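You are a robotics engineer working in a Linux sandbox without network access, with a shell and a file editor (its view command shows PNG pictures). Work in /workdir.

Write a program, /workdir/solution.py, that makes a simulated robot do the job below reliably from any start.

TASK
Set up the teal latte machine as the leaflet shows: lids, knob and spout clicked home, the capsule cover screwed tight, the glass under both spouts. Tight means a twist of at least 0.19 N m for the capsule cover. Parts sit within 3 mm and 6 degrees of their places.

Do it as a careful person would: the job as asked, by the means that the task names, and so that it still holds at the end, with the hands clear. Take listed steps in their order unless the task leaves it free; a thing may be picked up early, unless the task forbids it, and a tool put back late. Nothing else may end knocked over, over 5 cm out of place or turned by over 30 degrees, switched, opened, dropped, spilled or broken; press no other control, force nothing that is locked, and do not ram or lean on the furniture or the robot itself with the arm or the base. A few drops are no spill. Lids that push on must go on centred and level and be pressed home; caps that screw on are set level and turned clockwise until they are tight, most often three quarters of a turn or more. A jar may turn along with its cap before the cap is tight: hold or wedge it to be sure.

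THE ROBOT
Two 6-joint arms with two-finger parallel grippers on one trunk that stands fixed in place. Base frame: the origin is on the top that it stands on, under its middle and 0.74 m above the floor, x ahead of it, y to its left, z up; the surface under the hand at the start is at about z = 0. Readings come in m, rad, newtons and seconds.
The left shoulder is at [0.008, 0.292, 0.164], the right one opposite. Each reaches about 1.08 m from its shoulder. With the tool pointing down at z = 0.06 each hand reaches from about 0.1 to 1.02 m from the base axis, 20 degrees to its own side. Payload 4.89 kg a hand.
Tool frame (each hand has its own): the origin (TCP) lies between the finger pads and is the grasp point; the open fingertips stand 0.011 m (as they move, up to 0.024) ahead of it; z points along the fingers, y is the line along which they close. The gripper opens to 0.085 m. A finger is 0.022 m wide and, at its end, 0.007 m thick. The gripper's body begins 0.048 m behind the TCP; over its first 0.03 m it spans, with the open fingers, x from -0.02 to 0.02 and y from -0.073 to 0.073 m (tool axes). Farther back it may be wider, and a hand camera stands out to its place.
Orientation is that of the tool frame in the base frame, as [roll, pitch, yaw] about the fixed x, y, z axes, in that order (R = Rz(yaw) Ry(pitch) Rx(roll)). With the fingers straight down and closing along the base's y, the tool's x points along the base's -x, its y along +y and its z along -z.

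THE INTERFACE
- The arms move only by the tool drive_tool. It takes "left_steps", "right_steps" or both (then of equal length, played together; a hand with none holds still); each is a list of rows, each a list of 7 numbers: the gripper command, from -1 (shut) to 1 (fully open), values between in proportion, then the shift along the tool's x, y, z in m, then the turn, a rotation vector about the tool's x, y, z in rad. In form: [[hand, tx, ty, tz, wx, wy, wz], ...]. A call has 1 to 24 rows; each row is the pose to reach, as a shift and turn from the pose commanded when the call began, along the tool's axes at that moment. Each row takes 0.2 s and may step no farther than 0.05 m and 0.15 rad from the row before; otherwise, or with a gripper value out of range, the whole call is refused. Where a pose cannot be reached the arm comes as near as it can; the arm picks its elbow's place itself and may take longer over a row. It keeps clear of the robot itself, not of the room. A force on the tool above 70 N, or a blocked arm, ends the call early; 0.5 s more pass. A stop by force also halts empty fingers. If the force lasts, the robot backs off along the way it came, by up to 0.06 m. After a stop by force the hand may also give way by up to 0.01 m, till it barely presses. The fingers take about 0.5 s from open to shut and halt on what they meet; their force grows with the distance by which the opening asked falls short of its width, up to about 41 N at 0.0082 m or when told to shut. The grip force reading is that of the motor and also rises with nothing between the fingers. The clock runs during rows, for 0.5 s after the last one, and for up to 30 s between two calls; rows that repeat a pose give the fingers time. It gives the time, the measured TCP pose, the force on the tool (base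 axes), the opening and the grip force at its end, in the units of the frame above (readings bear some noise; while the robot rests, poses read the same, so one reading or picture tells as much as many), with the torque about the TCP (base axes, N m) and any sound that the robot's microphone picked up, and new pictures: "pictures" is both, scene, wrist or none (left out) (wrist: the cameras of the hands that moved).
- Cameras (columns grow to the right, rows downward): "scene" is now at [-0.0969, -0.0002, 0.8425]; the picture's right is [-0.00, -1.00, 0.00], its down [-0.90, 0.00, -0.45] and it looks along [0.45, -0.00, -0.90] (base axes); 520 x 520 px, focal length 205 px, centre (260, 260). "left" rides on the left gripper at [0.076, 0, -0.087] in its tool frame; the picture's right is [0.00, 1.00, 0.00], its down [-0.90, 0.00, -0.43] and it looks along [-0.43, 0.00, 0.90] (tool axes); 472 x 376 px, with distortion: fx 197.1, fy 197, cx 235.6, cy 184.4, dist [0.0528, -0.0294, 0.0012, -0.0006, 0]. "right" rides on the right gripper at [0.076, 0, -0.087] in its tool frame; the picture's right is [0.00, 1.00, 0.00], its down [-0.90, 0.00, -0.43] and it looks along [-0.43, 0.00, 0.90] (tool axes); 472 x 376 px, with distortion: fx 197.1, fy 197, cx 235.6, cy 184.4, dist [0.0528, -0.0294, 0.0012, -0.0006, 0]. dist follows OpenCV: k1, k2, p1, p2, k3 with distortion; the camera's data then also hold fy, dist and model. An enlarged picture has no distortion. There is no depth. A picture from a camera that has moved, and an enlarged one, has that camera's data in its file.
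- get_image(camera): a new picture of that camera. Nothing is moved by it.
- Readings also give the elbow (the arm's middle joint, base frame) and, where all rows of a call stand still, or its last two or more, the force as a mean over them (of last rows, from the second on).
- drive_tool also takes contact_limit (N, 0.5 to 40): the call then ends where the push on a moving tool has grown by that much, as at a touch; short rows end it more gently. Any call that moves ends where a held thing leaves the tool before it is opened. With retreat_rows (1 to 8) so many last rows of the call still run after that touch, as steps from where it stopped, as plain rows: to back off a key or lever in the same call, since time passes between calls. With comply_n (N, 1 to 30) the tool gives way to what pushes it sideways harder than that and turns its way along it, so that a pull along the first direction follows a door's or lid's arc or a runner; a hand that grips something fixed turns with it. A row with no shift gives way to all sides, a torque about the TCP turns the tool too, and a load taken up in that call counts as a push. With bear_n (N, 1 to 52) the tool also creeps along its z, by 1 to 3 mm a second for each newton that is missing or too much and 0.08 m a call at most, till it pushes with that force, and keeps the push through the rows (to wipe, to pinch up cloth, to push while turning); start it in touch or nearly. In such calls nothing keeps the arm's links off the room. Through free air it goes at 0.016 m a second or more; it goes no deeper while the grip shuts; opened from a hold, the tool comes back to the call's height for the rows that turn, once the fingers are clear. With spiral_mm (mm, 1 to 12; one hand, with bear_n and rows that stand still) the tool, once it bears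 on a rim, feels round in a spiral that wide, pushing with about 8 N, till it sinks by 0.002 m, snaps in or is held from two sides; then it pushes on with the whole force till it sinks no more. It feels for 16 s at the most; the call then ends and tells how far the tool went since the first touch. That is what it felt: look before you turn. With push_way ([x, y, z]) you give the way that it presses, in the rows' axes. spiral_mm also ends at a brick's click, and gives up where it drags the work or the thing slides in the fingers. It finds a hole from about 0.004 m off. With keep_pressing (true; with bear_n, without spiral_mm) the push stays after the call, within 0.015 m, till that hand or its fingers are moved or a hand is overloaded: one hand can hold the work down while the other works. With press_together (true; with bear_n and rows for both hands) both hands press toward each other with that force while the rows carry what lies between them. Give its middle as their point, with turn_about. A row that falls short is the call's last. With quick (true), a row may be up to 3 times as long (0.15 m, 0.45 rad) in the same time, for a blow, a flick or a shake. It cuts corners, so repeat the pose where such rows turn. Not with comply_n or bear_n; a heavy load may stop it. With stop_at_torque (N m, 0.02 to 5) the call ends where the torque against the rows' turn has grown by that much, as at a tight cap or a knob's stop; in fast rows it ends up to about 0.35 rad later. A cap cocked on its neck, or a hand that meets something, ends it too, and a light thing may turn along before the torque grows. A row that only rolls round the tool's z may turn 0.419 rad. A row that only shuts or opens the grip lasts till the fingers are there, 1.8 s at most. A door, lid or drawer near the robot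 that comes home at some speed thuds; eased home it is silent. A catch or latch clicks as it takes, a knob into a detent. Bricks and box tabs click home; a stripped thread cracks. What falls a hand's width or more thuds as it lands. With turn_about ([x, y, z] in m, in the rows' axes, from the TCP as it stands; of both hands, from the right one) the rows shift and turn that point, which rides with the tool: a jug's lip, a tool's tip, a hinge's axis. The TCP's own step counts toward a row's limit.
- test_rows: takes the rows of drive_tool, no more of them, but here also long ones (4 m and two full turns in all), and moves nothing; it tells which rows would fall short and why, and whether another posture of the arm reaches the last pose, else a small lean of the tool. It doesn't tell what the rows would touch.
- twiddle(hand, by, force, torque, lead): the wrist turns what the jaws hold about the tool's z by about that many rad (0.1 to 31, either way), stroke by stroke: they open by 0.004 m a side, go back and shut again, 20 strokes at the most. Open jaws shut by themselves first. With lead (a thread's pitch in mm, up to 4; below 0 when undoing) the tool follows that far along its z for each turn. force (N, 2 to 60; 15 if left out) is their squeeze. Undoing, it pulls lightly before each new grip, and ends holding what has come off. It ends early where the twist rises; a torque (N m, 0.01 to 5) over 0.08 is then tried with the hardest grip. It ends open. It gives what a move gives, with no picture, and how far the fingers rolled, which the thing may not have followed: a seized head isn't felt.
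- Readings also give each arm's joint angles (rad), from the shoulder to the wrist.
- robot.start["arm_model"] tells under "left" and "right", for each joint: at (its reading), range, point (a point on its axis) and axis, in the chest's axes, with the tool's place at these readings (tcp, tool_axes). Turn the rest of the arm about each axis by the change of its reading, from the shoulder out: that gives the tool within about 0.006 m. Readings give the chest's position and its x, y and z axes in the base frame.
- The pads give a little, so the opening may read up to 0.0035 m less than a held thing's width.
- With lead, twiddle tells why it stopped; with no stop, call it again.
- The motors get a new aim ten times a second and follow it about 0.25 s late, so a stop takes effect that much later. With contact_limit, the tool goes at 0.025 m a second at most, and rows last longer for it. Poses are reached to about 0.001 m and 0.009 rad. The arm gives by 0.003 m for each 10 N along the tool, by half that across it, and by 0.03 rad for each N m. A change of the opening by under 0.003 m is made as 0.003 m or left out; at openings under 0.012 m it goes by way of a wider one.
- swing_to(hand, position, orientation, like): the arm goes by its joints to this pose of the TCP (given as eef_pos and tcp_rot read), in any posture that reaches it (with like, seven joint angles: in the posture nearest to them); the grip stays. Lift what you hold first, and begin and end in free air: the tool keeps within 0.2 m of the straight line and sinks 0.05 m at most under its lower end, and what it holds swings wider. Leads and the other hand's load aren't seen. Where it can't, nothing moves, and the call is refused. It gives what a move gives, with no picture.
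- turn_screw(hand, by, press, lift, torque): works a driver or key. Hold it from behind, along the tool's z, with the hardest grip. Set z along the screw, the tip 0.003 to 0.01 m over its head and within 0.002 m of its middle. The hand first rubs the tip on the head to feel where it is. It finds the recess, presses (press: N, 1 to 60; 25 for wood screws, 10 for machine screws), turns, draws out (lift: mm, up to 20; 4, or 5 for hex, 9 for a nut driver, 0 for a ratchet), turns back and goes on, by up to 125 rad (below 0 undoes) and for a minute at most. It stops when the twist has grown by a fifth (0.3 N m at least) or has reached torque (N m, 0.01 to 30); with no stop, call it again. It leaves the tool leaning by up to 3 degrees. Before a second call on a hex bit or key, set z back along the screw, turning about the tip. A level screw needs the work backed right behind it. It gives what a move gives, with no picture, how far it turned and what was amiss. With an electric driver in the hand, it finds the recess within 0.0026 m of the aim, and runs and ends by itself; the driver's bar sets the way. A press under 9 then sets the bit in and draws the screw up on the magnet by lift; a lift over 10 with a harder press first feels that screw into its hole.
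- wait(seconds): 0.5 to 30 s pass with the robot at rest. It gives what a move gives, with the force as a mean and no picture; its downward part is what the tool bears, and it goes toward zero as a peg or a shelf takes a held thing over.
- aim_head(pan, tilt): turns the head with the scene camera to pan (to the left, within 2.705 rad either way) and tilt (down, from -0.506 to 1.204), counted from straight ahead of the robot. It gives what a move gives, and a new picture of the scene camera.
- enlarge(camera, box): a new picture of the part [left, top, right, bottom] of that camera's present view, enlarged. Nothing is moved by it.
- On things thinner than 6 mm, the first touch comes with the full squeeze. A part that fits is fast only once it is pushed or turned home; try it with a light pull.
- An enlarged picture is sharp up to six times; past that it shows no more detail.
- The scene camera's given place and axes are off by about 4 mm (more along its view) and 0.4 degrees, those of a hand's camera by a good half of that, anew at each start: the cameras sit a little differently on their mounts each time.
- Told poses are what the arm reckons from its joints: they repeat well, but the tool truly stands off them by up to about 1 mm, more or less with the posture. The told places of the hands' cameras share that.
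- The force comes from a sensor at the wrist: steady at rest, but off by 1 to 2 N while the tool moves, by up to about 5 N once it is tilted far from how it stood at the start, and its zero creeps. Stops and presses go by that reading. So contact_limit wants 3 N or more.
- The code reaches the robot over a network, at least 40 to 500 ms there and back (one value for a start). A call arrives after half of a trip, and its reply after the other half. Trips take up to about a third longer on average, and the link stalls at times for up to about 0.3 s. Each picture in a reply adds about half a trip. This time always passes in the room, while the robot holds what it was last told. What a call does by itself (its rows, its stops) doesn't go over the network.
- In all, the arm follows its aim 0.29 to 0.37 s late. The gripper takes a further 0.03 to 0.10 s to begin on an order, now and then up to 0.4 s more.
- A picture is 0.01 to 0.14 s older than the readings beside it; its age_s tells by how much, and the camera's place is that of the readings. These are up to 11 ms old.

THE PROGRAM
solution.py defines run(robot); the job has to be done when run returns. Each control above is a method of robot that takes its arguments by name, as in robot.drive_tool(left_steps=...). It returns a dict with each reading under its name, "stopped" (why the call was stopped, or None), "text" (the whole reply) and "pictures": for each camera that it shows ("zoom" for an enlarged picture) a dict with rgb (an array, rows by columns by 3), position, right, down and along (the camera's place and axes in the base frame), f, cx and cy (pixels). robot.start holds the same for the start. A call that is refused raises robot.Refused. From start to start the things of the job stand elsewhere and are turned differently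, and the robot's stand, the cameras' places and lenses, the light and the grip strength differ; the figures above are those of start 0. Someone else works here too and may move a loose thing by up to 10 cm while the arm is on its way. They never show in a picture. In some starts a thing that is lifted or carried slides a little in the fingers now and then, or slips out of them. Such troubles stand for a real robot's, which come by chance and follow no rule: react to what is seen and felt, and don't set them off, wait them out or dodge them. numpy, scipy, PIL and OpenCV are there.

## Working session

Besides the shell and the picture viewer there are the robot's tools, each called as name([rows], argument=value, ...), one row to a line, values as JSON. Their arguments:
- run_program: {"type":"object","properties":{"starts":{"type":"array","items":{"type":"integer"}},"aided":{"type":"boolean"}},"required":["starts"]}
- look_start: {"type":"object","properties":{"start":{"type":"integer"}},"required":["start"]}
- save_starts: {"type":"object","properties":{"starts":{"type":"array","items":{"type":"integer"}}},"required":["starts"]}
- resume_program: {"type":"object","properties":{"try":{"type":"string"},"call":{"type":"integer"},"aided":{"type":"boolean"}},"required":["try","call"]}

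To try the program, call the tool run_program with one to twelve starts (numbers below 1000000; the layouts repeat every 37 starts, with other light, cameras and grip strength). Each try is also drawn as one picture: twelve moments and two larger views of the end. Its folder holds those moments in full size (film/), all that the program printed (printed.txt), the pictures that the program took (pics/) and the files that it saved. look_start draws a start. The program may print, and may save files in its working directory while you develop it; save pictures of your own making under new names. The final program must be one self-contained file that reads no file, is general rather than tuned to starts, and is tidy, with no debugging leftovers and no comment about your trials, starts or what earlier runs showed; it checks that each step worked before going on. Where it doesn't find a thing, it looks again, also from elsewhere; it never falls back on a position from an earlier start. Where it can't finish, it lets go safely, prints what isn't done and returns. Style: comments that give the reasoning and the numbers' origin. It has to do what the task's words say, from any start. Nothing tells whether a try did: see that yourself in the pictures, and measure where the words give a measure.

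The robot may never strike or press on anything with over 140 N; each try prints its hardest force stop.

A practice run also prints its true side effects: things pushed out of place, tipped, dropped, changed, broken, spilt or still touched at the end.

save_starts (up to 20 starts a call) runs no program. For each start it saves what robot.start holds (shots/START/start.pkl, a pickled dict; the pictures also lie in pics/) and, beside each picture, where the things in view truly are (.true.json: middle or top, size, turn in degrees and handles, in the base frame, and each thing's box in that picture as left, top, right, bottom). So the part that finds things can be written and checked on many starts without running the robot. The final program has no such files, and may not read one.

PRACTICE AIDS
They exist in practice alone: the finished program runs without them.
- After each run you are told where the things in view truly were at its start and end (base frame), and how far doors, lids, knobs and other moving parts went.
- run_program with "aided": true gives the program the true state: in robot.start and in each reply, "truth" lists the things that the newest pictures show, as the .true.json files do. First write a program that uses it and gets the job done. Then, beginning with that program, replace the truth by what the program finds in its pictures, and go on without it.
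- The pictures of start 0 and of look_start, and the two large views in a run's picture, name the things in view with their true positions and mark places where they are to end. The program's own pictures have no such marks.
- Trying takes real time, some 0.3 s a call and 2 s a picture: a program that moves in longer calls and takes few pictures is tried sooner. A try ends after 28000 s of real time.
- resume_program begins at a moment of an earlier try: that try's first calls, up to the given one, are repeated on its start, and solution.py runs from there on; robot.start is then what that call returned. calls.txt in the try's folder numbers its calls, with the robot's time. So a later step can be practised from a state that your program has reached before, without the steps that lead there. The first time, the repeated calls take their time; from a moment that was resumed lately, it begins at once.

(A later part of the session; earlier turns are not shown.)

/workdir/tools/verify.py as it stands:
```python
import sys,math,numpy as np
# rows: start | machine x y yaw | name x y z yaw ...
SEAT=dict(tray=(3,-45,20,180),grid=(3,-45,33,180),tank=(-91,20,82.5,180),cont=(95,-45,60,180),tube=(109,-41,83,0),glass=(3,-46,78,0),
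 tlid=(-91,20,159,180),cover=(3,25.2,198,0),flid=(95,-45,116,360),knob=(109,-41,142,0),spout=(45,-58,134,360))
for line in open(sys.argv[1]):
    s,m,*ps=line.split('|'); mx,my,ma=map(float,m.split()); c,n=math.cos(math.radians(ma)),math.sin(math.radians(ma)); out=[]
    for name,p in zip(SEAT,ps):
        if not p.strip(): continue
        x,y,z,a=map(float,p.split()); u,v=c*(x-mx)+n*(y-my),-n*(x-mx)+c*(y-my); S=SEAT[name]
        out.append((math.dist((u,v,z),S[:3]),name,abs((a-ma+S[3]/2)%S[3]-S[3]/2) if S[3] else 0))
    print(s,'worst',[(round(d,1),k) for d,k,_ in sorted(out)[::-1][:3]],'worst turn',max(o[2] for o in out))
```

run_program(starts=[1260,1263,1266,1269,1272,1275,1278,1281,1284,1287,1290,1294])

```text
start 1260: the program ran to its end; ended at 977 s after 559 calls; force stops 0; side effects: none; picture: runs/062_start1260/film.png
truly, at the start (base frame, m): teal latte machine middle [0.357, 0.035, 0.092], turned -91.0 degrees; small drip tray middle [0.186, 0.398, 0.012], turned -25.0 degrees; drip grid middle [0.174, 0.046, 0.007], turned -155.0 degrees; tall water tank middle [0.413, 0.285, 0.07], turned 167.0 degrees; purple coffee capsule middle [0.182, -0.101, 0.013], turned 102.0 degrees; short milk container middle [0.379, -0.23, 0.048], turned 174.0 degrees; suction tube middle [0.296, -0.272, 0.069], turned -84.0 degrees; latte glass middle [0.074, 0.236, 0.038], turned 91.0 degrees; water tank lid middle [0.36, 0.414, 0.013], turned 68.0 degrees; capsule cover middle [0.193, 0.187, 0.023], turned 152.0 degrees; frothing lid middle [0.143, -0.241, 0.015], turned 161.0 degrees; froth knob middle [0.39, -0.349, 0.011], turned -83.0 degrees; milk spout middle [0.288, -0.2, 0.038], turned -84.0 degrees; leaflet middle [0.579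, 0.031, 0.233], turned -90.0 degrees; letter d middle [0.393, -0.446, 0.038], turned -90.0 degrees; letter e middle [0.393, -0.492, 0.038], turned -90.0 degrees
truly, at the end (base frame, m): teal latte machine middle [0.357, 0.034, 0.092], turned -91.0 degrees; small drip tray middle [0.312, 0.032, 0.02], turned 89.0 degrees; drip grid middle [0.311, 0.031, 0.033], turned 89.0 degrees; tall water tank middle [0.378, 0.125, 0.082], turned -91.0 degrees; short milk container middle [0.311, -0.059, 0.06], turned 89.0 degrees; suction tube middle [0.315, -0.073, 0.083], turned -46.0 degrees; latte glass middle [0.31, 0.031, 0.078], turned -58.0 degrees; water tank lid middle [0.378, 0.125, 0.159], turned 89.0 degrees; capsule cover middle [0.382, 0.031, 0.198], turned -40.0 degrees; frothing lid middle [0.311, -0.059, 0.116], turned -91.0 degrees; froth knob middle [0.315, -0.073, 0.142], turned 35.0 degrees; milk spout middle [0.299, -0.009, 0.134], turned -91.0 degrees; leaflet middle [0.579, 0.031, 0.233], turned -90.0 degrees; letter d middle [0.393, -0.446, 0.038], turned -90.0 degrees; letter h middle [0.337, -0.446, 0.038], turned -90.0 degrees; drying block middle [0.291, -0.226, 0.018], turned -84.0 degrees
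Trouble: the drip grid has slipped out of the fingers.
The latte machine is set up.

start 1263: the program ran to its end; ended at 1150 s after 552 calls; force stops 0; side effects: none; picture: runs/062_start1263/film.png
truly, at the start (base frame, m): teal latte machine middle [0.407, 0.072, 0.092], turned -87.0 degrees; small drip tray middle [0.209, 0.085, 0.012], turned 105.0 degrees; drip grid middle [0.217, -0.019, 0.007], turned -70.0 degrees; tall water tank middle [0.49, 0.337, 0.07], turned 102.0 degrees; purple coffee capsule middle [0.263, -0.261, 0.013], turned -55.0 degrees; short milk container middle [0.435, -0.127, 0.048], turned 0.0 degrees; suction tube middle [0.381, -0.293, 0.069], turned -71.0 degrees; water tank lid middle [0.315, 0.303, 0.013], turned -174.0 degrees; capsule cover middle [0.149, 0.175, 0.023], turned 159.0 degrees; frothing lid middle [0.157, -0.109, 0.015], turned -13.0 degrees; froth knob middle [0.282, -0.139, 0.011], turned -66.0 degrees; milk spout middle [0.358, -0.224, 0.038], turned -71.0 degrees; leaflet middle [0.624, 0.03, 0.233], turned -90.0 degrees; letter d middle [0.443, -0.446, 0.038], turned -90.0 degrees; letter e middle [0.443, -0.492, 0.038], turned -90.0 degrees; drying block middle [0.366, -0.249, 0.018], turned -71.0 degrees
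truly, at the end (base frame, m): teal latte machine middle [0.407, 0.072, 0.092], turned -87.0 degrees; small drip tray middle [0.362, 0.067, 0.02], turned -87.0 degrees; drip grid middle [0.362, 0.067, 0.033], turned -87.0 degrees; tall water tank middle [0.422, 0.163, 0.082], turned -87.0 degrees; short milk container middle [0.368, -0.026, 0.06], turned 93.0 degrees; suction tube middle [0.373, -0.039, 0.083], turned -29.0 degrees; latte glass middle [0.361, 0.067, 0.078], turned -136.0 degrees; water tank lid middle [0.422, 0.163, 0.159], turned 93.0 degrees; capsule cover middle [0.432, 0.071, 0.198], turned -53.0 degrees; frothing lid middle [0.368, -0.026, 0.116], turned -87.0 degrees; froth knob middle [0.373, -0.039, 0.142], turned -34.0 degrees; milk spout middle [0.352, 0.024, 0.134], turned -87.0 degrees; leaflet middle [0.624, 0.03, 0.233], turned -90.0 degrees; drying block middle [0.366, -0.249, 0.018], turned -71.0 degrees; letter d middle [0.443, -0.446, 0.038], turned -90.0 degrees; letter h middle [0.387, -0.446, 0.038], turned -90.0 degrees
Trouble: the left hand was stopped in row 13 (left hand): the force on the tool changed by as much as was asked.
The latte machine is set up.

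start 1266: the program ran to its end; ended at 1291 s after 599 calls; force stops 0; side effects: none; picture: runs/062_start1266/film.png
truly, at the start (base frame, m): teal latte machine middle [0.306, -0.015, 0.092], turned -88.0 degrees; small drip tray middle [0.204, 0.197, 0.012], turned -115.0 degrees; drip grid middle [0.402, 0.263, 0.007], turned -13.0 degrees; tall water tank middle [0.308, 0.213, 0.07], turned -75.0 degrees; purple coffee capsule middle [0.171, 0.033, 0.013], turned 124.0 degrees; short milk container middle [0.064, -0.163, 0.048], turned -138.0 degrees; suction tube middle [0.213, -0.319, 0.069], turned -84.0 degrees; latte glass middle [0.164, 0.296, 0.038], turned 147.0 degrees; water tank lid middle [0.388, 0.396, 0.013], turned -138.0 degrees; capsule cover middle [0.065, 0.089, 0.023], turned -151.0 degrees; frothing lid middle [0.32, -0.34, 0.015], turned -113.0 degrees; froth knob middle [0.429, -0.283, 0.011], turned 117.0 degrees; milk spout middle [0.206, -0.247, 0.038], turned -84.0 degrees; leaflet middle [0.519, -0.027, 0.233], turned -89.0 degrees; letter d middle [0.343, -0.496, 0.038], turned -90.0 degrees
truly, at the end (base frame, m): teal latte machine middle [0.306, -0.015, 0.092], turned -88.0 degrees; small drip tray middle [0.261, -0.019, 0.02], turned -89.0 degrees; drip grid middle [0.261, -0.019, 0.033], turned 91.0 degrees; tall water tank middle [0.323, 0.077, 0.082], turned -88.0 degrees; short milk container middle [0.265, -0.112, 0.06], turned 92.0 degrees; suction tube middle [0.269, -0.126, 0.083], turned -13.0 degrees; latte glass middle [0.26, -0.019, 0.078], turned -35.0 degrees; water tank lid middle [0.323, 0.077, 0.159], turned 92.0 degrees; capsule cover middle [0.331, -0.017, 0.198], turned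 -139.0 degrees; frothing lid middle [0.265, -0.112, 0.116], turned -88.0 degrees; froth knob middle [0.269, -0.126, 0.142], turned 43.0 degrees; milk spout middle [0.25, -0.062, 0.134], turned -87.0 degrees; leaflet middle [0.519, -0.027, 0.233], turned -89.0 degrees; letter d middle [0.343, -0.496, 0.038], turned -90.0 degrees; letter h middle [0.287, -0.496, 0.038], turned -90.0 degrees; drying block middle [0.209, -0.273, 0.018], turned -84.0 degrees
Trouble: the capsule cover does not show where it was.
The latte machine is set up.

start 1269: the program ran to its end; ended at 1067 s after 621 calls; force stops 0; side effects: none; picture: runs/062_start1269/film.png
truly, at the start (base frame, m): teal latte machine middle [0.406, 0.102, 0.092], turned -87.0 degrees; small drip tray middle [0.428, 0.465, 0.012], turned 33.0 degrees; drip grid middle [0.159, 0.298, 0.007], turned -148.0 degrees; tall water tank middle [0.346, 0.341, 0.07], turned 44.0 degrees; purple coffee capsule middle [0.218, 0.012, 0.013], turned -8.0 degrees; short milk container middle [0.443, -0.108, 0.048], turned -90.0 degrees; suction tube middle [0.328, -0.203, 0.069], turned -81.0 degrees; latte glass middle [0.526, 0.413, 0.038], turned -59.0 degrees; water tank lid middle [0.265, 0.479, 0.013], turned 116.0 degrees; capsule cover middle [0.263, 0.125, 0.023], turned -19.0 degrees; frothing lid middle [0.45, -0.252, 0.015], turned -29.0 degrees; froth knob middle [0.165, -0.026, 0.011], turned 173.0 degrees; milk spout middle [0.317, -0.132, 0.038], turned -81.0 degrees; leaflet middle [0.624, 0.08, 0.233], turned -90.0 degrees; letter d middle [0.443, -0.396, 0.038], turned -90.0 degrees; letter e middle [0.443, -0.442, 0.038], turned -90.0 degrees
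truly, at the end (base frame, m): teal latte machine middle [0.406, 0.102, 0.092], turned -87.0 degrees; small drip tray middle [0.361, 0.097, 0.02], turned 93.0 degrees; drip grid middle [0.361, 0.096, 0.033], turned 93.0 degrees; tall water tank middle [0.421, 0.195, 0.082], turned -87.0 degrees; purple coffee capsule middle [0.432, 0.1, 0.188], turned -4.0 degrees; short milk container middle [0.367, 0.005, 0.06], turned -87.0 degrees; suction tube middle [0.372, -0.009, 0.083], turned -42.0 degrees; latte glass middle [0.36, 0.095, 0.078], turned -24.0 degrees; water tank lid middle [0.421, 0.195, 0.159], turned 94.0 degrees; capsule cover middle [0.431, 0.101, 0.198], turned -81.0 degrees; frothing lid middle [0.367, 0.005, 0.116], turned -87.0 degrees; froth knob middle [0.372, -0.009, 0.142], turned 43.0 degrees; milk spout middle [0.352, 0.055, 0.134], turned -87.0 degrees; leaflet middle [0.624, 0.08, 0.233], turned -90.0 degrees; letter d middle [0.443, -0.396, 0.038], turned -90.0 degrees; letter h middle [0.387, -0.396, 0.038], turned -90.0 degrees
Trouble: the froth knob has slipped out of the fingers.
The latte machine is set up.

start 1272: the program ran to its end; ended at 974 s after 562 calls; force stops 0; side effects: none; picture: runs/062_start1272/film.png
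truly, at the start (base frame, m): teal latte machine middle [0.404, 0.038, 0.092], turned -92.0 degrees; small drip tray middle [0.249, 0.165, 0.012], turned 81.0 degrees; drip grid middle [0.132, 0.225, 0.007], turned -32.0 degrees; tall water tank middle [0.408, 0.258, 0.07], turned -176.0 degrees; purple coffee capsule middle [0.245, -0.074, 0.013], turned -40.0 degrees; short milk container middle [0.178, -0.237, 0.048], turned 2.0 degrees; suction tube middle [0.419, -0.281, 0.069], turned -93.0 degrees; latte glass middle [0.546, 0.365, 0.038], turned -177.0 degrees; water tank lid middle [0.297, 0.297, 0.013], turned -173.0 degrees; capsule cover middle [0.163, -0.001, 0.023], turned 158.0 degrees; frothing lid middle [0.509, -0.285, 0.015], turned 38.0 degrees; froth knob middle [0.136, -0.119, 0.011], turned 130.0 degrees; milk spout middle [0.423, -0.208, 0.038], turned -93.0 degrees; leaflet middle [0.622, 0.037, 0.233], turned -92.0 degrees; drying block middle [0.422, -0.234, 0.018], turned -93.0 degrees; letter d middle [0.443, -0.446, 0.038], turned -90.0 degrees
truly, at the end (base frame, m): teal latte machine middle [0.404, 0.038, 0.092], turned -92.0 degrees; small drip tray middle [0.359, 0.037, 0.02], turned -92.0 degrees; drip grid middle [0.359, 0.036, 0.033], turned -91.0 degrees; tall water tank middle [0.426, 0.128, 0.082], turned 88.0 degrees; purple coffee capsule middle [0.429, 0.033, 0.188], turned -42.0 degrees; short milk container middle [0.357, -0.057, 0.06], turned -92.0 degrees; suction tube middle [0.36, -0.071, 0.083], turned -47.0 degrees; latte glass middle [0.358, 0.037, 0.078], turned -151.0 degrees; water tank lid middle [0.426, 0.128, 0.159], turned -91.0 degrees; capsule cover middle [0.429, 0.034, 0.198], turned -117.0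 degrees; frothing lid middle [0.357, -0.057, 0.116], turned -92.0 degrees; froth knob middle [0.36, -0.071, 0.142], turned 172.0 degrees; milk spout middle [0.345, -0.006, 0.134], turned -92.0 degrees; leaflet middle [0.622, 0.037, 0.233], turned -92.0 degrees; drying block middle [0.422, -0.234, 0.018], turned -93.0 degrees; letter d middle [0.443, -0.446, 0.038], turned -90.0 degrees
The latte machine is set up.

start 1275: the program ran to its end; ended at 920 s after 561 calls; force stops 0; side effects: none; picture: runs/062_start1275/film.png
truly, at the start (base frame, m): teal latte machine middle [0.385, 0.031, 0.092], turned -92.0 degrees; small drip tray middle [0.26, 0.231, 0.012], turned -109.0 degrees; drip grid middle [0.194, 0.127, 0.007], turned -113.0 degrees; tall water tank middle [0.445, 0.242, 0.07], turned 76.0 degrees; purple coffee capsule middle [0.215, -0.246, 0.013], turned 153.0 degrees; short milk container middle [0.543, -0.251, 0.048], turned -72.0 degrees; suction tube middle [0.3, -0.239, 0.069], turned -90.0 degrees; latte glass middle [0.347, 0.354, 0.038], turned -85.0 degrees; water tank lid middle [0.567, 0.426, 0.013], turned -151.0 degrees; capsule cover middle [0.12, -0.026, 0.023], turned -125.0 degrees; frothing lid middle [0.335, -0.352, 0.015], turned -31.0 degrees; froth knob middle [0.161, -0.115, 0.011], turned 91.0 degrees; milk spout middle [0.3, -0.167, 0.038], turned -90.0 degrees; leaflet middle [0.62, 0.021, 0.233], turned -91.0 degrees; letter d middle [0.443, -0.446, 0.038], turned -90.0 degrees; letter h middle [0.387, -0.446, 0.038], turned -90.0 degrees
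truly, at the end (base frame, m): teal latte machine middle [0.385, 0.031, 0.092], turned -92.0 degrees; small drip tray middle [0.34, 0.03, 0.02], turned -92.0 degrees; drip grid middle [0.339, 0.03, 0.033], turned 88.0 degrees; tall water tank middle [0.409, 0.121, 0.082], turned -92.0 degrees; short milk container middle [0.337, -0.062, 0.06], turned -92.0 degrees; latte glass middle [0.339, 0.03, 0.078], turned 78.0 degrees; water tank lid middle [0.409, 0.121, 0.159], turned 88.0 degrees; capsule cover middle [0.41, 0.027, 0.198], turned -27.0 degrees; frothing lid middle [0.337, -0.062, 0.116], turned -92.0 degrees; froth knob middle [0.341, -0.076, 0.142], turned 119.0 degrees; milk spout middle [0.326, -0.011, 0.134], turned -93.0 degrees; drying block middle [0.3, -0.193, 0.018], turned -90.0 degrees; leaflet middle [0.62, 0.021, 0.233], turned -91.0 degrees; letter h middle [0.387, -0.446, 0.038], turned -90.0 degrees; letter d middle [0.443, -0.446, 0.038], turned -90.0 degrees; letter i middle [0.387, -0.492, 0.038], turned -90.0 degrees
Trouble: the drip tray does not show where it was.
The latte machine is set up.

start 1278: the program ran to its end; ended at 1010 s after 599 calls; force stops 0; side effects: none; picture: runs/062_start1278/film.png
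truly, at the start (base frame, m): teal latte machine middle [0.401, 0.112, 0.092], turned -100.0 degrees; small drip tray middle [0.072, 0.213, 0.012], turned -118.0 degrees; drip grid middle [0.263, 0.527, 0.007], turned 22.0 degrees; tall water tank middle [0.35, 0.346, 0.07], turned -14.0 degrees; purple coffee capsule middle [0.1, -0.09, 0.013], turned 75.0 degrees; short milk container middle [0.525, -0.219, 0.048], turned -8.0 degrees; suction tube middle [0.377, -0.17, 0.069], turned -92.0 degrees; latte glass middle [0.211, 0.203, 0.038], turned 168.0 degrees; water tank lid middle [0.552, 0.464, 0.013], turned -143.0 degrees; capsule cover middle [0.223, 0.103, 0.023], turned 75.0 degrees; frothing lid middle [0.289, -0.16, 0.015], turned 97.0 degrees; froth knob middle [0.256, -0.021, 0.011], turned 123.0 degrees; milk spout middle [0.38, -0.098, 0.038], turned -92.0 degrees; leaflet middle [0.624, 0.08, 0.233], turned -90.0 degrees; letter d middle [0.443, -0.396, 0.038], turned -90.0 degrees; letter h middle [0.387, -0.396, 0.038], turned -90.0 degrees
truly, at the end (base frame, m): teal latte machine middle [0.401, 0.112, 0.092], turned -100.0 degrees; small drip tray middle [0.356, 0.116, 0.02], turned 80.0 degrees; drip grid middle [0.355, 0.116, 0.033], turned 80.0 degrees; tall water tank middle [0.436, 0.197, 0.082], turned 80.0 degrees; short milk container middle [0.341, 0.026, 0.06], turned 80.0 degrees; suction tube middle [0.342, 0.012, 0.083], turned -69.0 degrees; latte glass middle [0.354, 0.117, 0.078], turned 54.0 degrees; water tank lid middle [0.436, 0.197, 0.159], turned 80.0 degrees; capsule cover middle [0.425, 0.104, 0.198], turned -77.0 degrees; frothing lid middle [0.341, 0.026, 0.116], turned -100.0 degrees; froth knob middle [0.342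, 0.012, 0.142], turned 97.0 degrees; milk spout middle [0.337, 0.078, 0.134], turned -101.0 degrees; letter d middle [0.443, -0.396, 0.038], turned -90.0 degrees; letter h middle [0.387, -0.396, 0.038], turned -90.0 degrees; letter e middle [0.443, -0.442, 0.038], turned -90.0 degrees; letter i middle [0.387, -0.442, 0.038], turned -90.0 degrees
Trouble: the water tank has slipped out of the fingers.
The latte machine is set up.

start 1281: the program ran to its end; ended at 1033 s after 609 calls; force stops 0; side effects: none; picture: runs/062_start1281/film.png
truly, at the start (base frame, m): teal latte machine middle [0.374, 0.124, 0.092], turned -90.0 degrees; small drip tray middle [0.218, 0.383, 0.012], turned -74.0 degrees; drip grid middle [0.125, 0.115, 0.007], turned -66.0 degrees; tall water tank middle [0.228, 0.014, 0.07], turned -88.0 degrees; purple coffee capsule middle [0.219, -0.082, 0.013], turned -111.0 degrees; short milk container middle [0.097, -0.118, 0.048], turned 44.0 degrees; suction tube middle [0.312, -0.191, 0.069], turned -75.0 degrees; water tank lid middle [0.482, 0.371, 0.013], turned -116.0 degrees; capsule cover middle [0.326, 0.361, 0.023], turned -85.0 degrees; frothing lid middle [0.439, -0.206, 0.015], turned 38.0 degrees; froth knob middle [0.194, 0.23, 0.011], turned 140.0 degrees; milk spout middle [0.293, -0.122, 0.038], turned -75.0 degrees; leaflet middle [0.574, 0.08, 0.233], turned -90.0 degrees; drying block middle [0.3, -0.147, 0.018], turned -75.0 degrees
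truly, at the end (base frame, m): teal latte machine middle [0.374, 0.124, 0.092], turned -90.0 degrees; small drip tray middle [0.329, 0.121, 0.02], turned 90.0 degrees; drip grid middle [0.329, 0.121, 0.033], turned 90.0 degrees; tall water tank middle [0.394, 0.215, 0.082], turned 90.0 degrees; short milk container middle [0.33, 0.029, 0.06], turned -91.0 degrees; suction tube middle [0.334, 0.015, 0.083], turned -45.0 degrees; latte glass middle [0.328, 0.121, 0.078], turned 158.0 degrees; water tank lid middle [0.394, 0.215, 0.159], turned -90.0 degrees; capsule cover middle [0.399, 0.121, 0.198], turned 53.0 degrees; frothing lid middle [0.33, 0.029, 0.116], turned -90.0 degrees; froth knob middle [0.334, 0.015, 0.142], turned 124.0 degrees; milk spout middle [0.317, 0.079, 0.134], turned -89.0 degrees; leaflet middle [0.574, 0.08, 0.233], turned -90.0 degrees; letter d middle [0.393, -0.396, 0.038], turned -90.0 degrees; letter h middle [0.337, -0.396, 0.038], turned -90.0 degrees; letter e middle [0.393, -0.442, 0.038], turned -90.0 degrees
The latte machine is set up.

start 1284: the program ran to its end; ended at 1153 s after 583 calls; force stops 0; side effects: none; picture: runs/062_start1284/film.png
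truly, at the start (base frame, m): teal latte machine middle [0.355, -0.012, 0.092], turned -88.0 degrees; small drip tray middle [0.081, 0.103, 0.012], turned 73.0 degrees; drip grid middle [0.138, -0.002, 0.007], turned 29.0 degrees; tall water tank middle [0.561, 0.283, 0.07], turned 46.0 degrees; purple coffee capsule middle [0.439, 0.227, 0.013], turned 53.0 degrees; short milk container middle [0.136, -0.205, 0.048], turned -40.0 degrees; suction tube middle [0.236, -0.293, 0.069], turned -87.0 degrees; latte glass middle [0.236, 0.214, 0.038], turned -77.0 degrees; water tank lid middle [0.317, 0.35, 0.013], turned -70.0 degrees; frothing lid middle [0.144, -0.303, 0.015], turned 6.0 degrees; froth knob middle [0.298, -0.221, 0.011], turned -69.0 degrees; milk spout middle [0.232, -0.221, 0.038], turned -87.0 degrees; leaflet middle [0.574, -0.02, 0.233], turned -90.0 degrees; letter d middle [0.393, -0.496, 0.038], turned -90.0 degrees; letter h middle [0.337, -0.496, 0.038], turned -90.0 degrees; letter e middle [0.393, -0.542, 0.038], turned -90.0 degrees
truly, at the end (base frame, m): teal latte machine middle [0.356, -0.012, 0.092], turned -88.0 degrees; small drip tray middle [0.309, -0.016, 0.02], turned -89.0 degrees; drip grid middle [0.309, -0.016, 0.033], turned -89.0 degrees; tall water tank middle [0.373, 0.079, 0.082], turned -88.0 degrees; purple coffee capsule middle [0.38, -0.014, 0.188], turned 85.0 degrees; short milk container middle [0.314, -0.108, 0.06], turned 91.0 degrees; suction tube middle [0.318, -0.122, 0.083], turned 16.0 degrees; latte glass middle [0.309, -0.016, 0.078], turned 46.0 degrees; water tank lid middle [0.373, 0.079, 0.159], turned -88.0 degrees; capsule cover middle [0.381, -0.014, 0.198], turned 7.0 degrees; frothing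 lid middle [0.314, -0.108, 0.116], turned -89.0 degrees; froth knob middle [0.318, -0.122, 0.142], turned -82.0 degrees; milk spout middle [0.299, -0.059, 0.134], turned -89.0 degrees; leaflet middle [0.574, -0.02, 0.233], turned -90.0 degrees; letter d middle [0.393, -0.496, 0.038], turned -90.0 degrees; letter h middle [0.337, -0.496, 0.038], turned -90.0 degrees
The latte machine is set up.

start 1287: the program ran to its end; ended at 1035 s after 566 calls; force stops 0; side effects: none; picture: runs/062_start1287/film.png
truly, at the start (base frame, m): teal latte machine middle [0.424, 0.018, 0.092], turned -89.0 degrees; small drip tray middle [0.171, 0.246, 0.012], turned -110.0 degrees; drip grid middle [0.279, 0.225, 0.007], turned 19.0 degrees; tall water tank middle [0.603, 0.299, 0.07], turned -89.0 degrees; purple coffee capsule middle [0.389, -0.188, 0.013], turned 83.0 degrees; short milk container middle [0.159, -0.31, 0.048], turned -16.0 degrees; suction tube middle [0.3, -0.239, 0.069], turned -90.0 degrees; latte glass middle [0.16, -0.014, 0.038], turned 93.0 degrees; water tank lid middle [0.442, 0.367, 0.013], turned -5.0 degrees; capsule cover middle [0.274, 0.106, 0.023], turned -102.0 degrees; frothing lid middle [0.164, -0.167, 0.015], turned -68.0 degrees; froth knob middle [0.227, -0.042, 0.011], turned 170.0 degrees; milk spout middle [0.3, -0.167, 0.038], turned -90.0 degrees; leaflet middle [0.624, 0.03, 0.233], turned -90.0 degrees; drying block middle [0.3, -0.193, 0.018], turned -90.0 degrees; letter d middle [0.443, -0.446, 0.038], turned -90.0 degrees
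truly, at the end (base frame, m): teal latte machine middle [0.423, 0.018, 0.092], turned -89.0 degrees; small drip tray middle [0.378, 0.014, 0.02], turned 90.0 degrees; drip grid middle [0.378, 0.013, 0.033], turned -89.0 degrees; tall water tank middle [0.443, 0.109, 0.082], turned -89.0 degrees; purple coffee capsule middle [0.448, 0.015, 0.188], turned 125.0 degrees; short milk container middle [0.38, -0.077, 0.06], turned 90.0 degrees; suction tube middle [0.384, -0.091, 0.083], turned -60.0 degrees; latte glass middle [0.377, 0.014, 0.078], turned 168.0 degrees; water tank lid middle [0.443, 0.109, 0.159], turned -89.0 degrees; capsule cover middle [0.448, 0.015, 0.198], turned 53.0 degrees; frothing lid middle [0.38, -0.077, 0.116], turned -90.0 degrees; froth knob middle [0.384, -0.091, 0.142], turned -144.0 degrees; milk spout middle [0.366, -0.027, 0.134], turned -89.0 degrees; leaflet middle [0.624, 0.03, 0.233], turned -90.0 degrees; letter d middle [0.443, -0.446, 0.038], turned -90.0 degrees; letter h middle [0.387, -0.446, 0.038], turned -90.0 degrees
The latte machine is set up.

start 1290: the program ran to its end; ended at 993 s after 560 calls; force stops 0; side effects: none; picture: runs/062_start1290/film.png
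truly, at the start (base frame, m): teal latte machine middle [0.409, -0.061, 0.092], turned -91.0 degrees; small drip tray middle [0.447, 0.31, 0.012], turned -165.0 degrees; drip grid middle [0.151, 0.202, 0.007], turned 37.0 degrees; tall water tank middle [0.346, 0.161, 0.07], turned -16.0 degrees; purple coffee capsule middle [0.213, -0.18, 0.013], turned -135.0 degrees; short milk container middle [0.564, -0.352, 0.048], turned -3.0 degrees; suction tube middle [0.348, -0.351, 0.069], turned -76.0 degrees; latte glass middle [0.532, 0.208, 0.038], turned 42.0 degrees; water tank lid middle [0.157, -0.029, 0.013], turned 110.0 degrees; capsule cover middle [0.264, 0.264, 0.023], turned 23.0 degrees; frothing lid middle [0.435, -0.388, 0.015], turned -59.0 degrees; froth knob middle [0.239, -0.301, 0.011], turned 96.0 degrees; milk spout middle [0.33, -0.281, 0.038], turned -76.0 degrees; leaflet middle [0.624, -0.07, 0.233], turned -90.0 degrees; letter d middle [0.443, -0.546, 0.038], turned -90.0 degrees; drying block middle [0.337, -0.306, 0.018], turned -76.0 degrees
truly, at the end (base frame, m): teal latte machine middle [0.41, -0.061, 0.092], turned -91.0 degrees; small drip tray middle [0.364, -0.064, 0.02], turned 89.0 degrees; drip grid middle [0.364, -0.063, 0.033], turned -91.0 degrees; tall water tank middle [0.431, 0.029, 0.082], turned 89.0 degrees; short milk container middle [0.363, -0.155, 0.06], turned 88.0 degrees; suction tube middle [0.367, -0.169, 0.083], turned -15.0 degrees; latte glass middle [0.363, -0.063, 0.078], turned 56.0 degrees; water tank lid middle [0.431, 0.029, 0.159], turned 89.0 degrees; capsule cover middle [0.435, -0.064, 0.198], turned 171.0 degrees; frothing lid middle [0.363, -0.155, 0.116], turned -91.0 degrees; froth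 knob middle [0.367, -0.169, 0.142], turned 86.0 degrees; milk spout middle [0.352, -0.104, 0.134], turned -92.0 degrees; leaflet middle [0.624, -0.07, 0.233], turned -90.0 degrees; drying block middle [0.337, -0.306, 0.018], turned -76.0 degrees; letter d middle [0.443, -0.546, 0.038], turned -90.0 degrees; letter h middle [0.387, -0.546, 0.038], turned -90.0 degrees
The latte machine is set up.

start 1294: the program ran to its end; ended at 1048 s after 646 calls; force stops 0; side effects: none; picture: runs/062_start1294/film.png
truly, at the start (base frame, m): teal latte machine middle [0.403, 0.035, 0.092], turned -91.0 degrees; small drip tray middle [0.299, 0.465, 0.012], turned -17.0 degrees; drip grid middle [0.166, -0.014, 0.007], turned 89.0 degrees; tall water tank middle [0.245, 0.145, 0.07], turned -175.0 degrees; purple coffee capsule middle [0.29, 0.297, 0.013], turned 168.0 degrees; short milk container middle [0.442, -0.193, 0.048], turned 122.0 degrees; suction tube middle [0.318, -0.235, 0.069], turned -66.0 degrees; latte glass middle [0.204, 0.391, 0.038], turned 13.0 degrees; water tank lid middle [0.395, 0.265, 0.013], turned 131.0 degrees; capsule cover middle [0.154, -0.132, 0.023], turned 11.0 degrees; frothing lid middle [0.408, -0.299, 0.015], turned 150.0 degrees; froth knob middle [0.139, -0.21, 0.011], turned -87.0 degrees; milk spout middle [0.289, -0.169, 0.038], turned -66.0 degrees; leaflet middle [0.625, 0.038, 0.233], turned -88.0 degrees; letter d middle [0.443, -0.446, 0.038], turned -90.0 degrees; letter e middle [0.443, -0.492, 0.038], turned -90.0 degrees
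truly, at the end (base frame, m): teal latte machine middle [0.403, 0.035, 0.092], turned -91.0 degrees; small drip tray middle [0.357, 0.033, 0.02], turned -91.0 degrees; drip grid middle [0.357, 0.033, 0.033], turned -90.0 degrees; tall water tank middle [0.425, 0.125, 0.082], turned -90.0 degrees; short milk container middle [0.357, -0.058, 0.06], turned -91.0 degrees; suction tube middle [0.362, -0.072, 0.083], turned -31.0 degrees; latte glass middle [0.355, 0.033, 0.078], turned -168.0 degrees; water tank lid middle [0.425, 0.125, 0.159], turned 90.0 degrees; capsule cover middle [0.428, 0.032, 0.198], turned -114.0 degrees; frothing lid middle [0.357, -0.058, 0.116], turned -91.0 degrees; froth knob middle [0.361, -0.072, 0.142], turned -105.0 degrees; milk spout middle [0.345, -0.008, 0.134], turned -91.0 degrees; leaflet middle [0.625, 0.038, 0.233], turned -88.0 degrees; letter d middle [0.443, -0.446, 0.038], turned -90.0 degrees; letter h middle [0.387, -0.446, 0.038], turned -90.0 degrees; letter e middle [0.443, -0.492, 0.038], turned -90.0 degrees
Trouble: the capsule does not show where it was.
The latte machine is set up.
```

```bash
cd /workdir && cmp solution.py data/solution_062.py && cmp solution.py runs/062_start1294/solution.py && echo same && cat > data/ends_062.txt <<'E'
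1260|357 34 -91|312 32 20 89|311 31 33 89|378 125 82 -91|311 -59 60 89|315 -73 83 0|310 31 78 0|378 125 159 89|382 31 198 0|311 -59 116 -91|315 -73 142 0|299 -9 134 -91
1263|407 72 -87|362 67 20 -87|362 67 33 -87|422 163 82 -87|368 -26 60 93|373 -39 83 0|361 67 78 0|422 163 159 93|432 71 198 0|368 -26 116 -87|373 -39 142 0|352 24 134 -87
1266|306 -15 -88|261 -19 20 -89|261 -19 33 91|323 77 82 -88|265 -112 60 92|269 -126 83 0|260 -19 78 0|323 77 159 92|331 -17 198 0|265 -112 116 -88|269 -126 142 0|250 -62 134 -87
1269|406 102 -87|361 97 20 93|361 96 33 93|421 195 82 -87|367 5 60 -87|372 -9 83 0|360 95 78 0|421 195 159 94|431 101 198 0|367 5 116 -87|372 -9 142 0|352 55 134 -87
1272|404 38 -92|359 37 20 -92|359 36 33 -91|426 128 82 88|357 -57 60 -92|360 -71 83 0|358 37 78 0|426 128 159 -91|429 34 198 0|357 -57 116 -92|360 -71 142 0|345 -6 134 -92
1275|385 31 -92|340 30 20 -92|339 30 33 88|409 121 82 -92|337 -62 60 -92||339 30 78 0|409 121 159 88|410 27 198 0|337 -62 116 -92|341 -76 142 0|326 -11 134 -93
1278|401 112 -100|356 116 20 80|355 116 33 80|436 197 82 80|341 26 60 80|342 12 83 0|354 117 78 0|436 197 159 80|425 104 198 0|341 26 116 -100|342 12 142 0|337 78 134 -101
1281|374 124 -90|329 121 20 90|329 121 33 90|394 215 82 90|330 29 60 -91|334 15 83 0|328 121 78 0|394 215 159 -90|399 121 198 0|330 29 116 -90|334 15 142 0|317 79 134 -89
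1284|356 -12 -88|309 -16 20 -89|309 -16 33 -89|373 79 82 -88|314 -108 60 91|318 -122 83 0|309 -16 78 0|373 79 159 -88|381 -14 198 0|314 -108 116 -89|318 -122 142 0|299 -59 134 -89
1287|423 18 -89|378 14 20 90|378 13 33 -89|443 109 82 -89|380 -77 60 90|384 -91 83 0|377 14 78 0|443 109 159 -89|448 15 198 0|380 -77 116 -90|384 -91 142 0|366 -27 134 -89
1290|410 -61 -91|364 -64 20 89|364 -63 33 -91|431 29 82 89|363 -155 60 88|367 -169 83 0|363 -63 78 0|431 29 159 89|435 -64 198 0|363 -155 116 -91|367 -169 142 0|352 -104 134 -92
1294|403 35 -91|357 33 20 -91|357 33 33 -90|425 125 82 -90|357 -58 60 -91|362 -72 83 0|355 33 78 0|425 125 159 90|428 32 198 0|357 -58 116 -91|361 -72 142 0|345 -8 134 -91
E
python3 tools/verify.py data/ends_062.txt; grep -c twiddle runs/062_*/calls.txt | tr '\n' ' '
python3 - <<'E'
import glob,cv2,numpy as np
ims=[]
for R in sorted(glob.glob('/workdir/runs/062_*')):
    f=sorted(glob.glob(R+'/pics/*_zoom.png'),key=lambda f:int(f.split('/')[-1].split('_')[0]))[-1]
    im=cv2.resize(cv2.imread(f),(376,300)); cv2.putText(im,R[-4:],(4,20),0,.7,(0,255,255),2); ims.append(im)
cv2.imwrite('/workdir/pics/ends062.png',np.vstack([np.hstack(ims[i:i+4]) for i in (0,4,8)]))
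E
```

```text
same
1260 worst [(1.6, 'tube'), (1.6, 'knob'), (1.4, 'flid')] worst turn 0.0
1263 worst [(1.2, 'tube'), (1.2, 'knob'), (1.2, 'flid')] worst turn 0.0
1266 worst [(0.8, 'flid'), (0.8, 'cont'), (0.7, 'tube')] worst turn 1.0
1269 worst [(1.8, 'spout'), (1.6, 'glass'), (1.2, 'tube')] worst turn 1.0
1272 worst [(2.1, 'flid'), (2.1, 'cont'), (1.7, 'tube')] worst turn 1.0
1275 worst [(1.1, 'spout'), (1.0, 'grid'), (1.0, 'tank')] worst turn 1.0
1278 worst [(1.4, 'grid'), (1.3, 'tank'), (1.2, 'tlid')] worst turn 1.0
1281 worst [(1.0, 'spout'), (1.0, 'tube'), (1.0, 'knob')] worst turn 1.0
1284 worst [(2.2, 'tray'), (2.2, 'grid'), (1.3, 'glass')] worst turn 1.0
1287 worst [(1.7, 'tank'), (1.6, 'tlid'), (1.2, 'grid')] worst turn 1.0
1290 worst [(1.3, 'spout'), (1.2, 'tray'), (1.0, 'tank')] worst turn 1.0
1294 worst [(2.3, 'tube'), (2.0, 'glass'), (1.6, 'knob')] worst turn 1.0
runs/062_start1260/calls.txt:2 runs/062_start1263/calls.txt:2 runs/062_start1266/calls.txt:2 runs/062_start1269/calls.txt:2 runs/062_start1272/calls.txt:2 runs/062_start1275/calls.txt:2 runs/062_start1278/calls.txt:2 runs/062_start1281/calls.txt:2 runs/062_start1284/calls.txt:2 runs/062_start1287/calls.txt:2 runs/062_start1290/calls.txt:2 runs/062_start1294/calls.txt:2 
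```

View /workdir/pics/ends062.png

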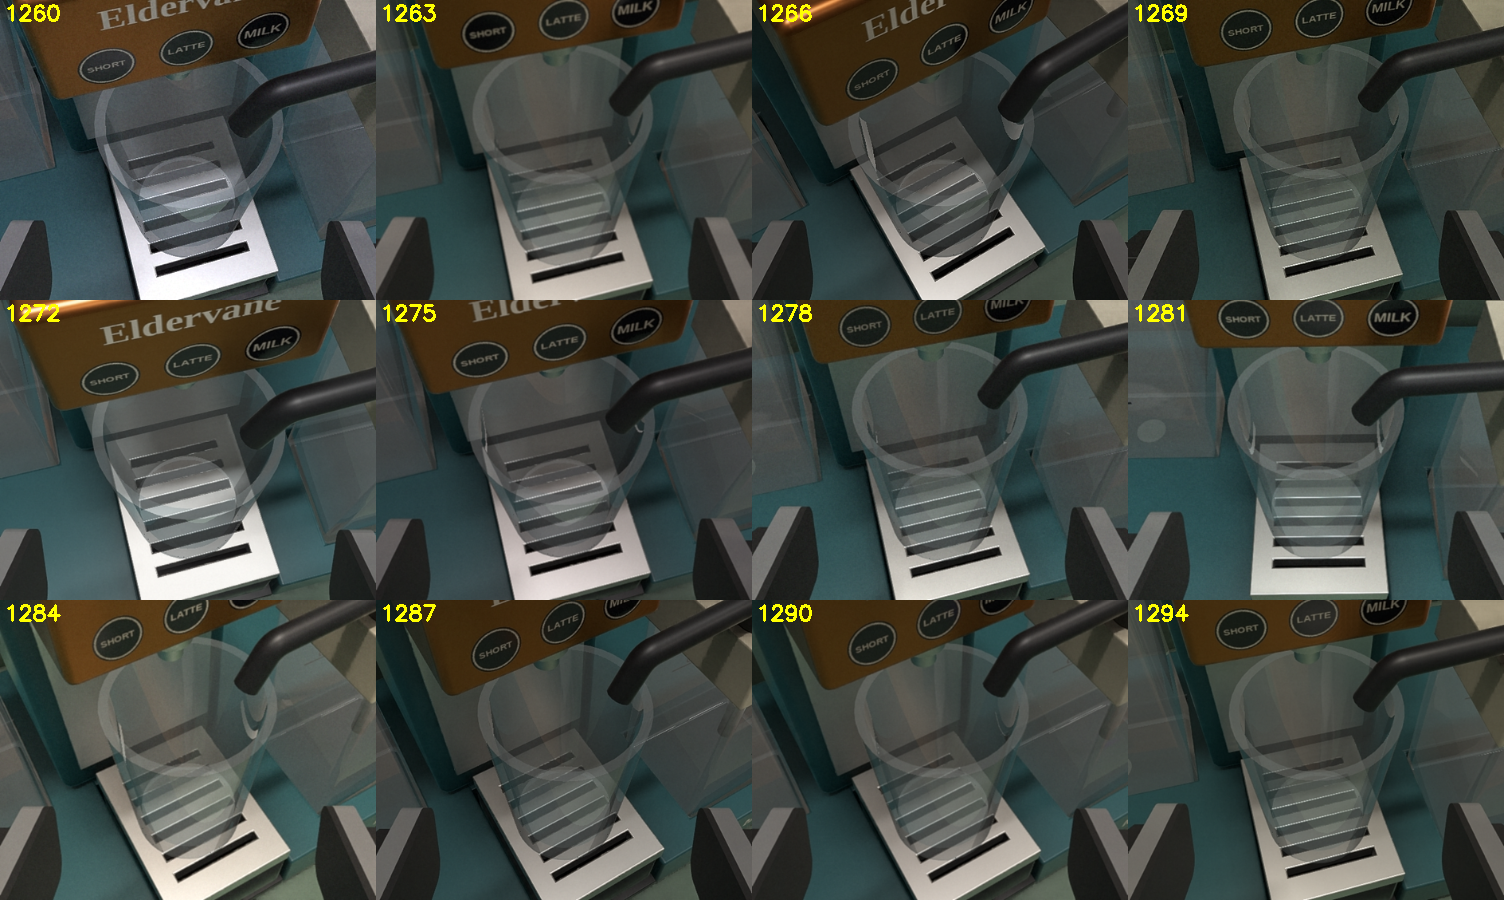

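View /workdir/runs/062_start1263/film.png

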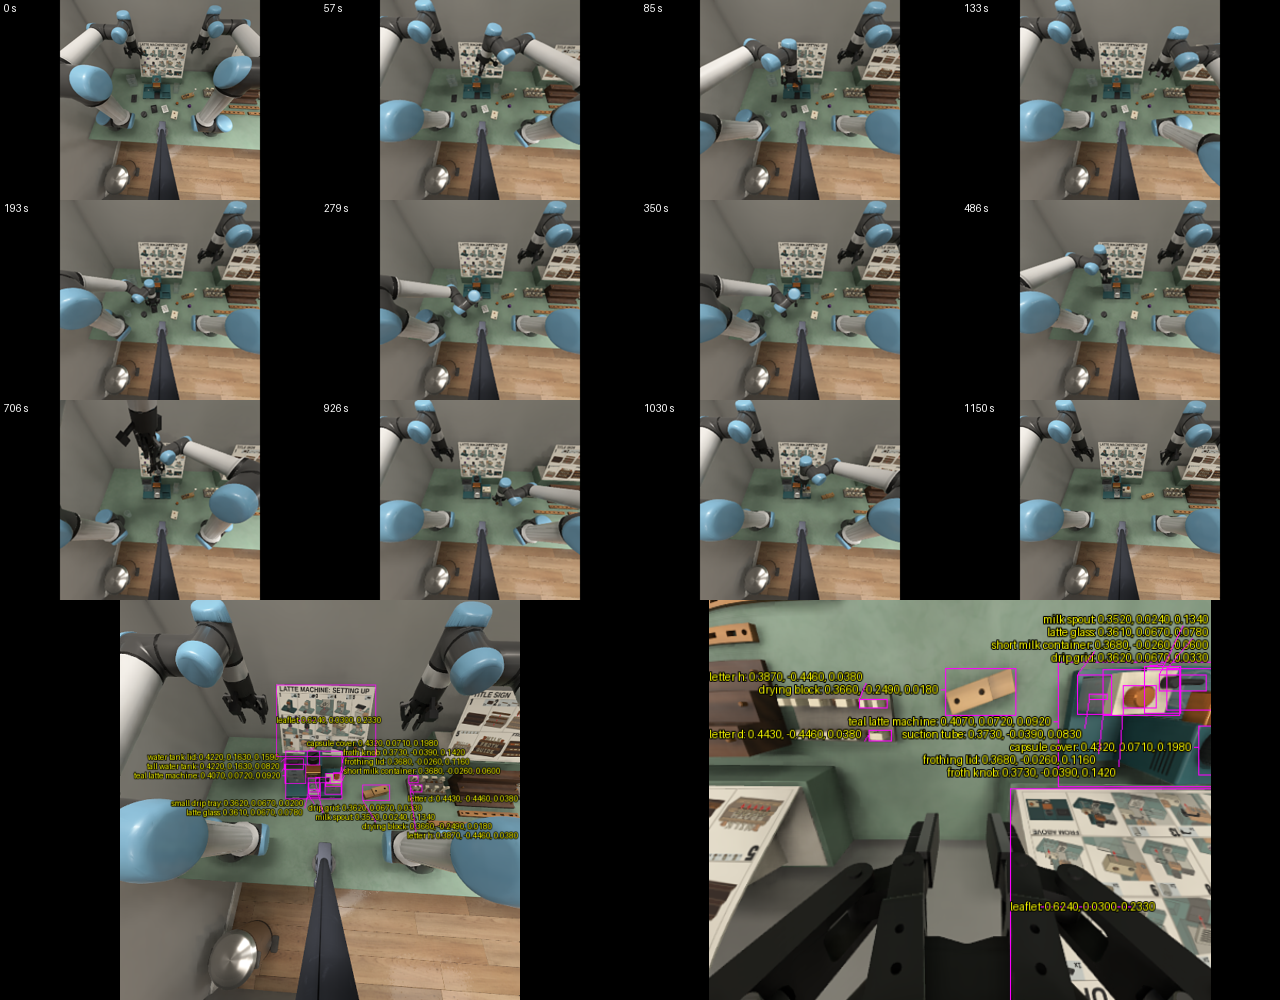

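```bash
cd /workdir && cmp solution.py data/solution_062.py && echo identical && wc -l solution.py && python3 -m py_compile solution.py && echo compiles && grep -nE "open\(|np\.load|pickle|imread|imwrite|truth|\.save\(" solution.py | head -20; ls -d */ | head -30
```

```text
identical
2682 solution.py
compiles
__pycache__/
data/
dev/
pics/
runs/
shots/
src/
start0/
tools/
```

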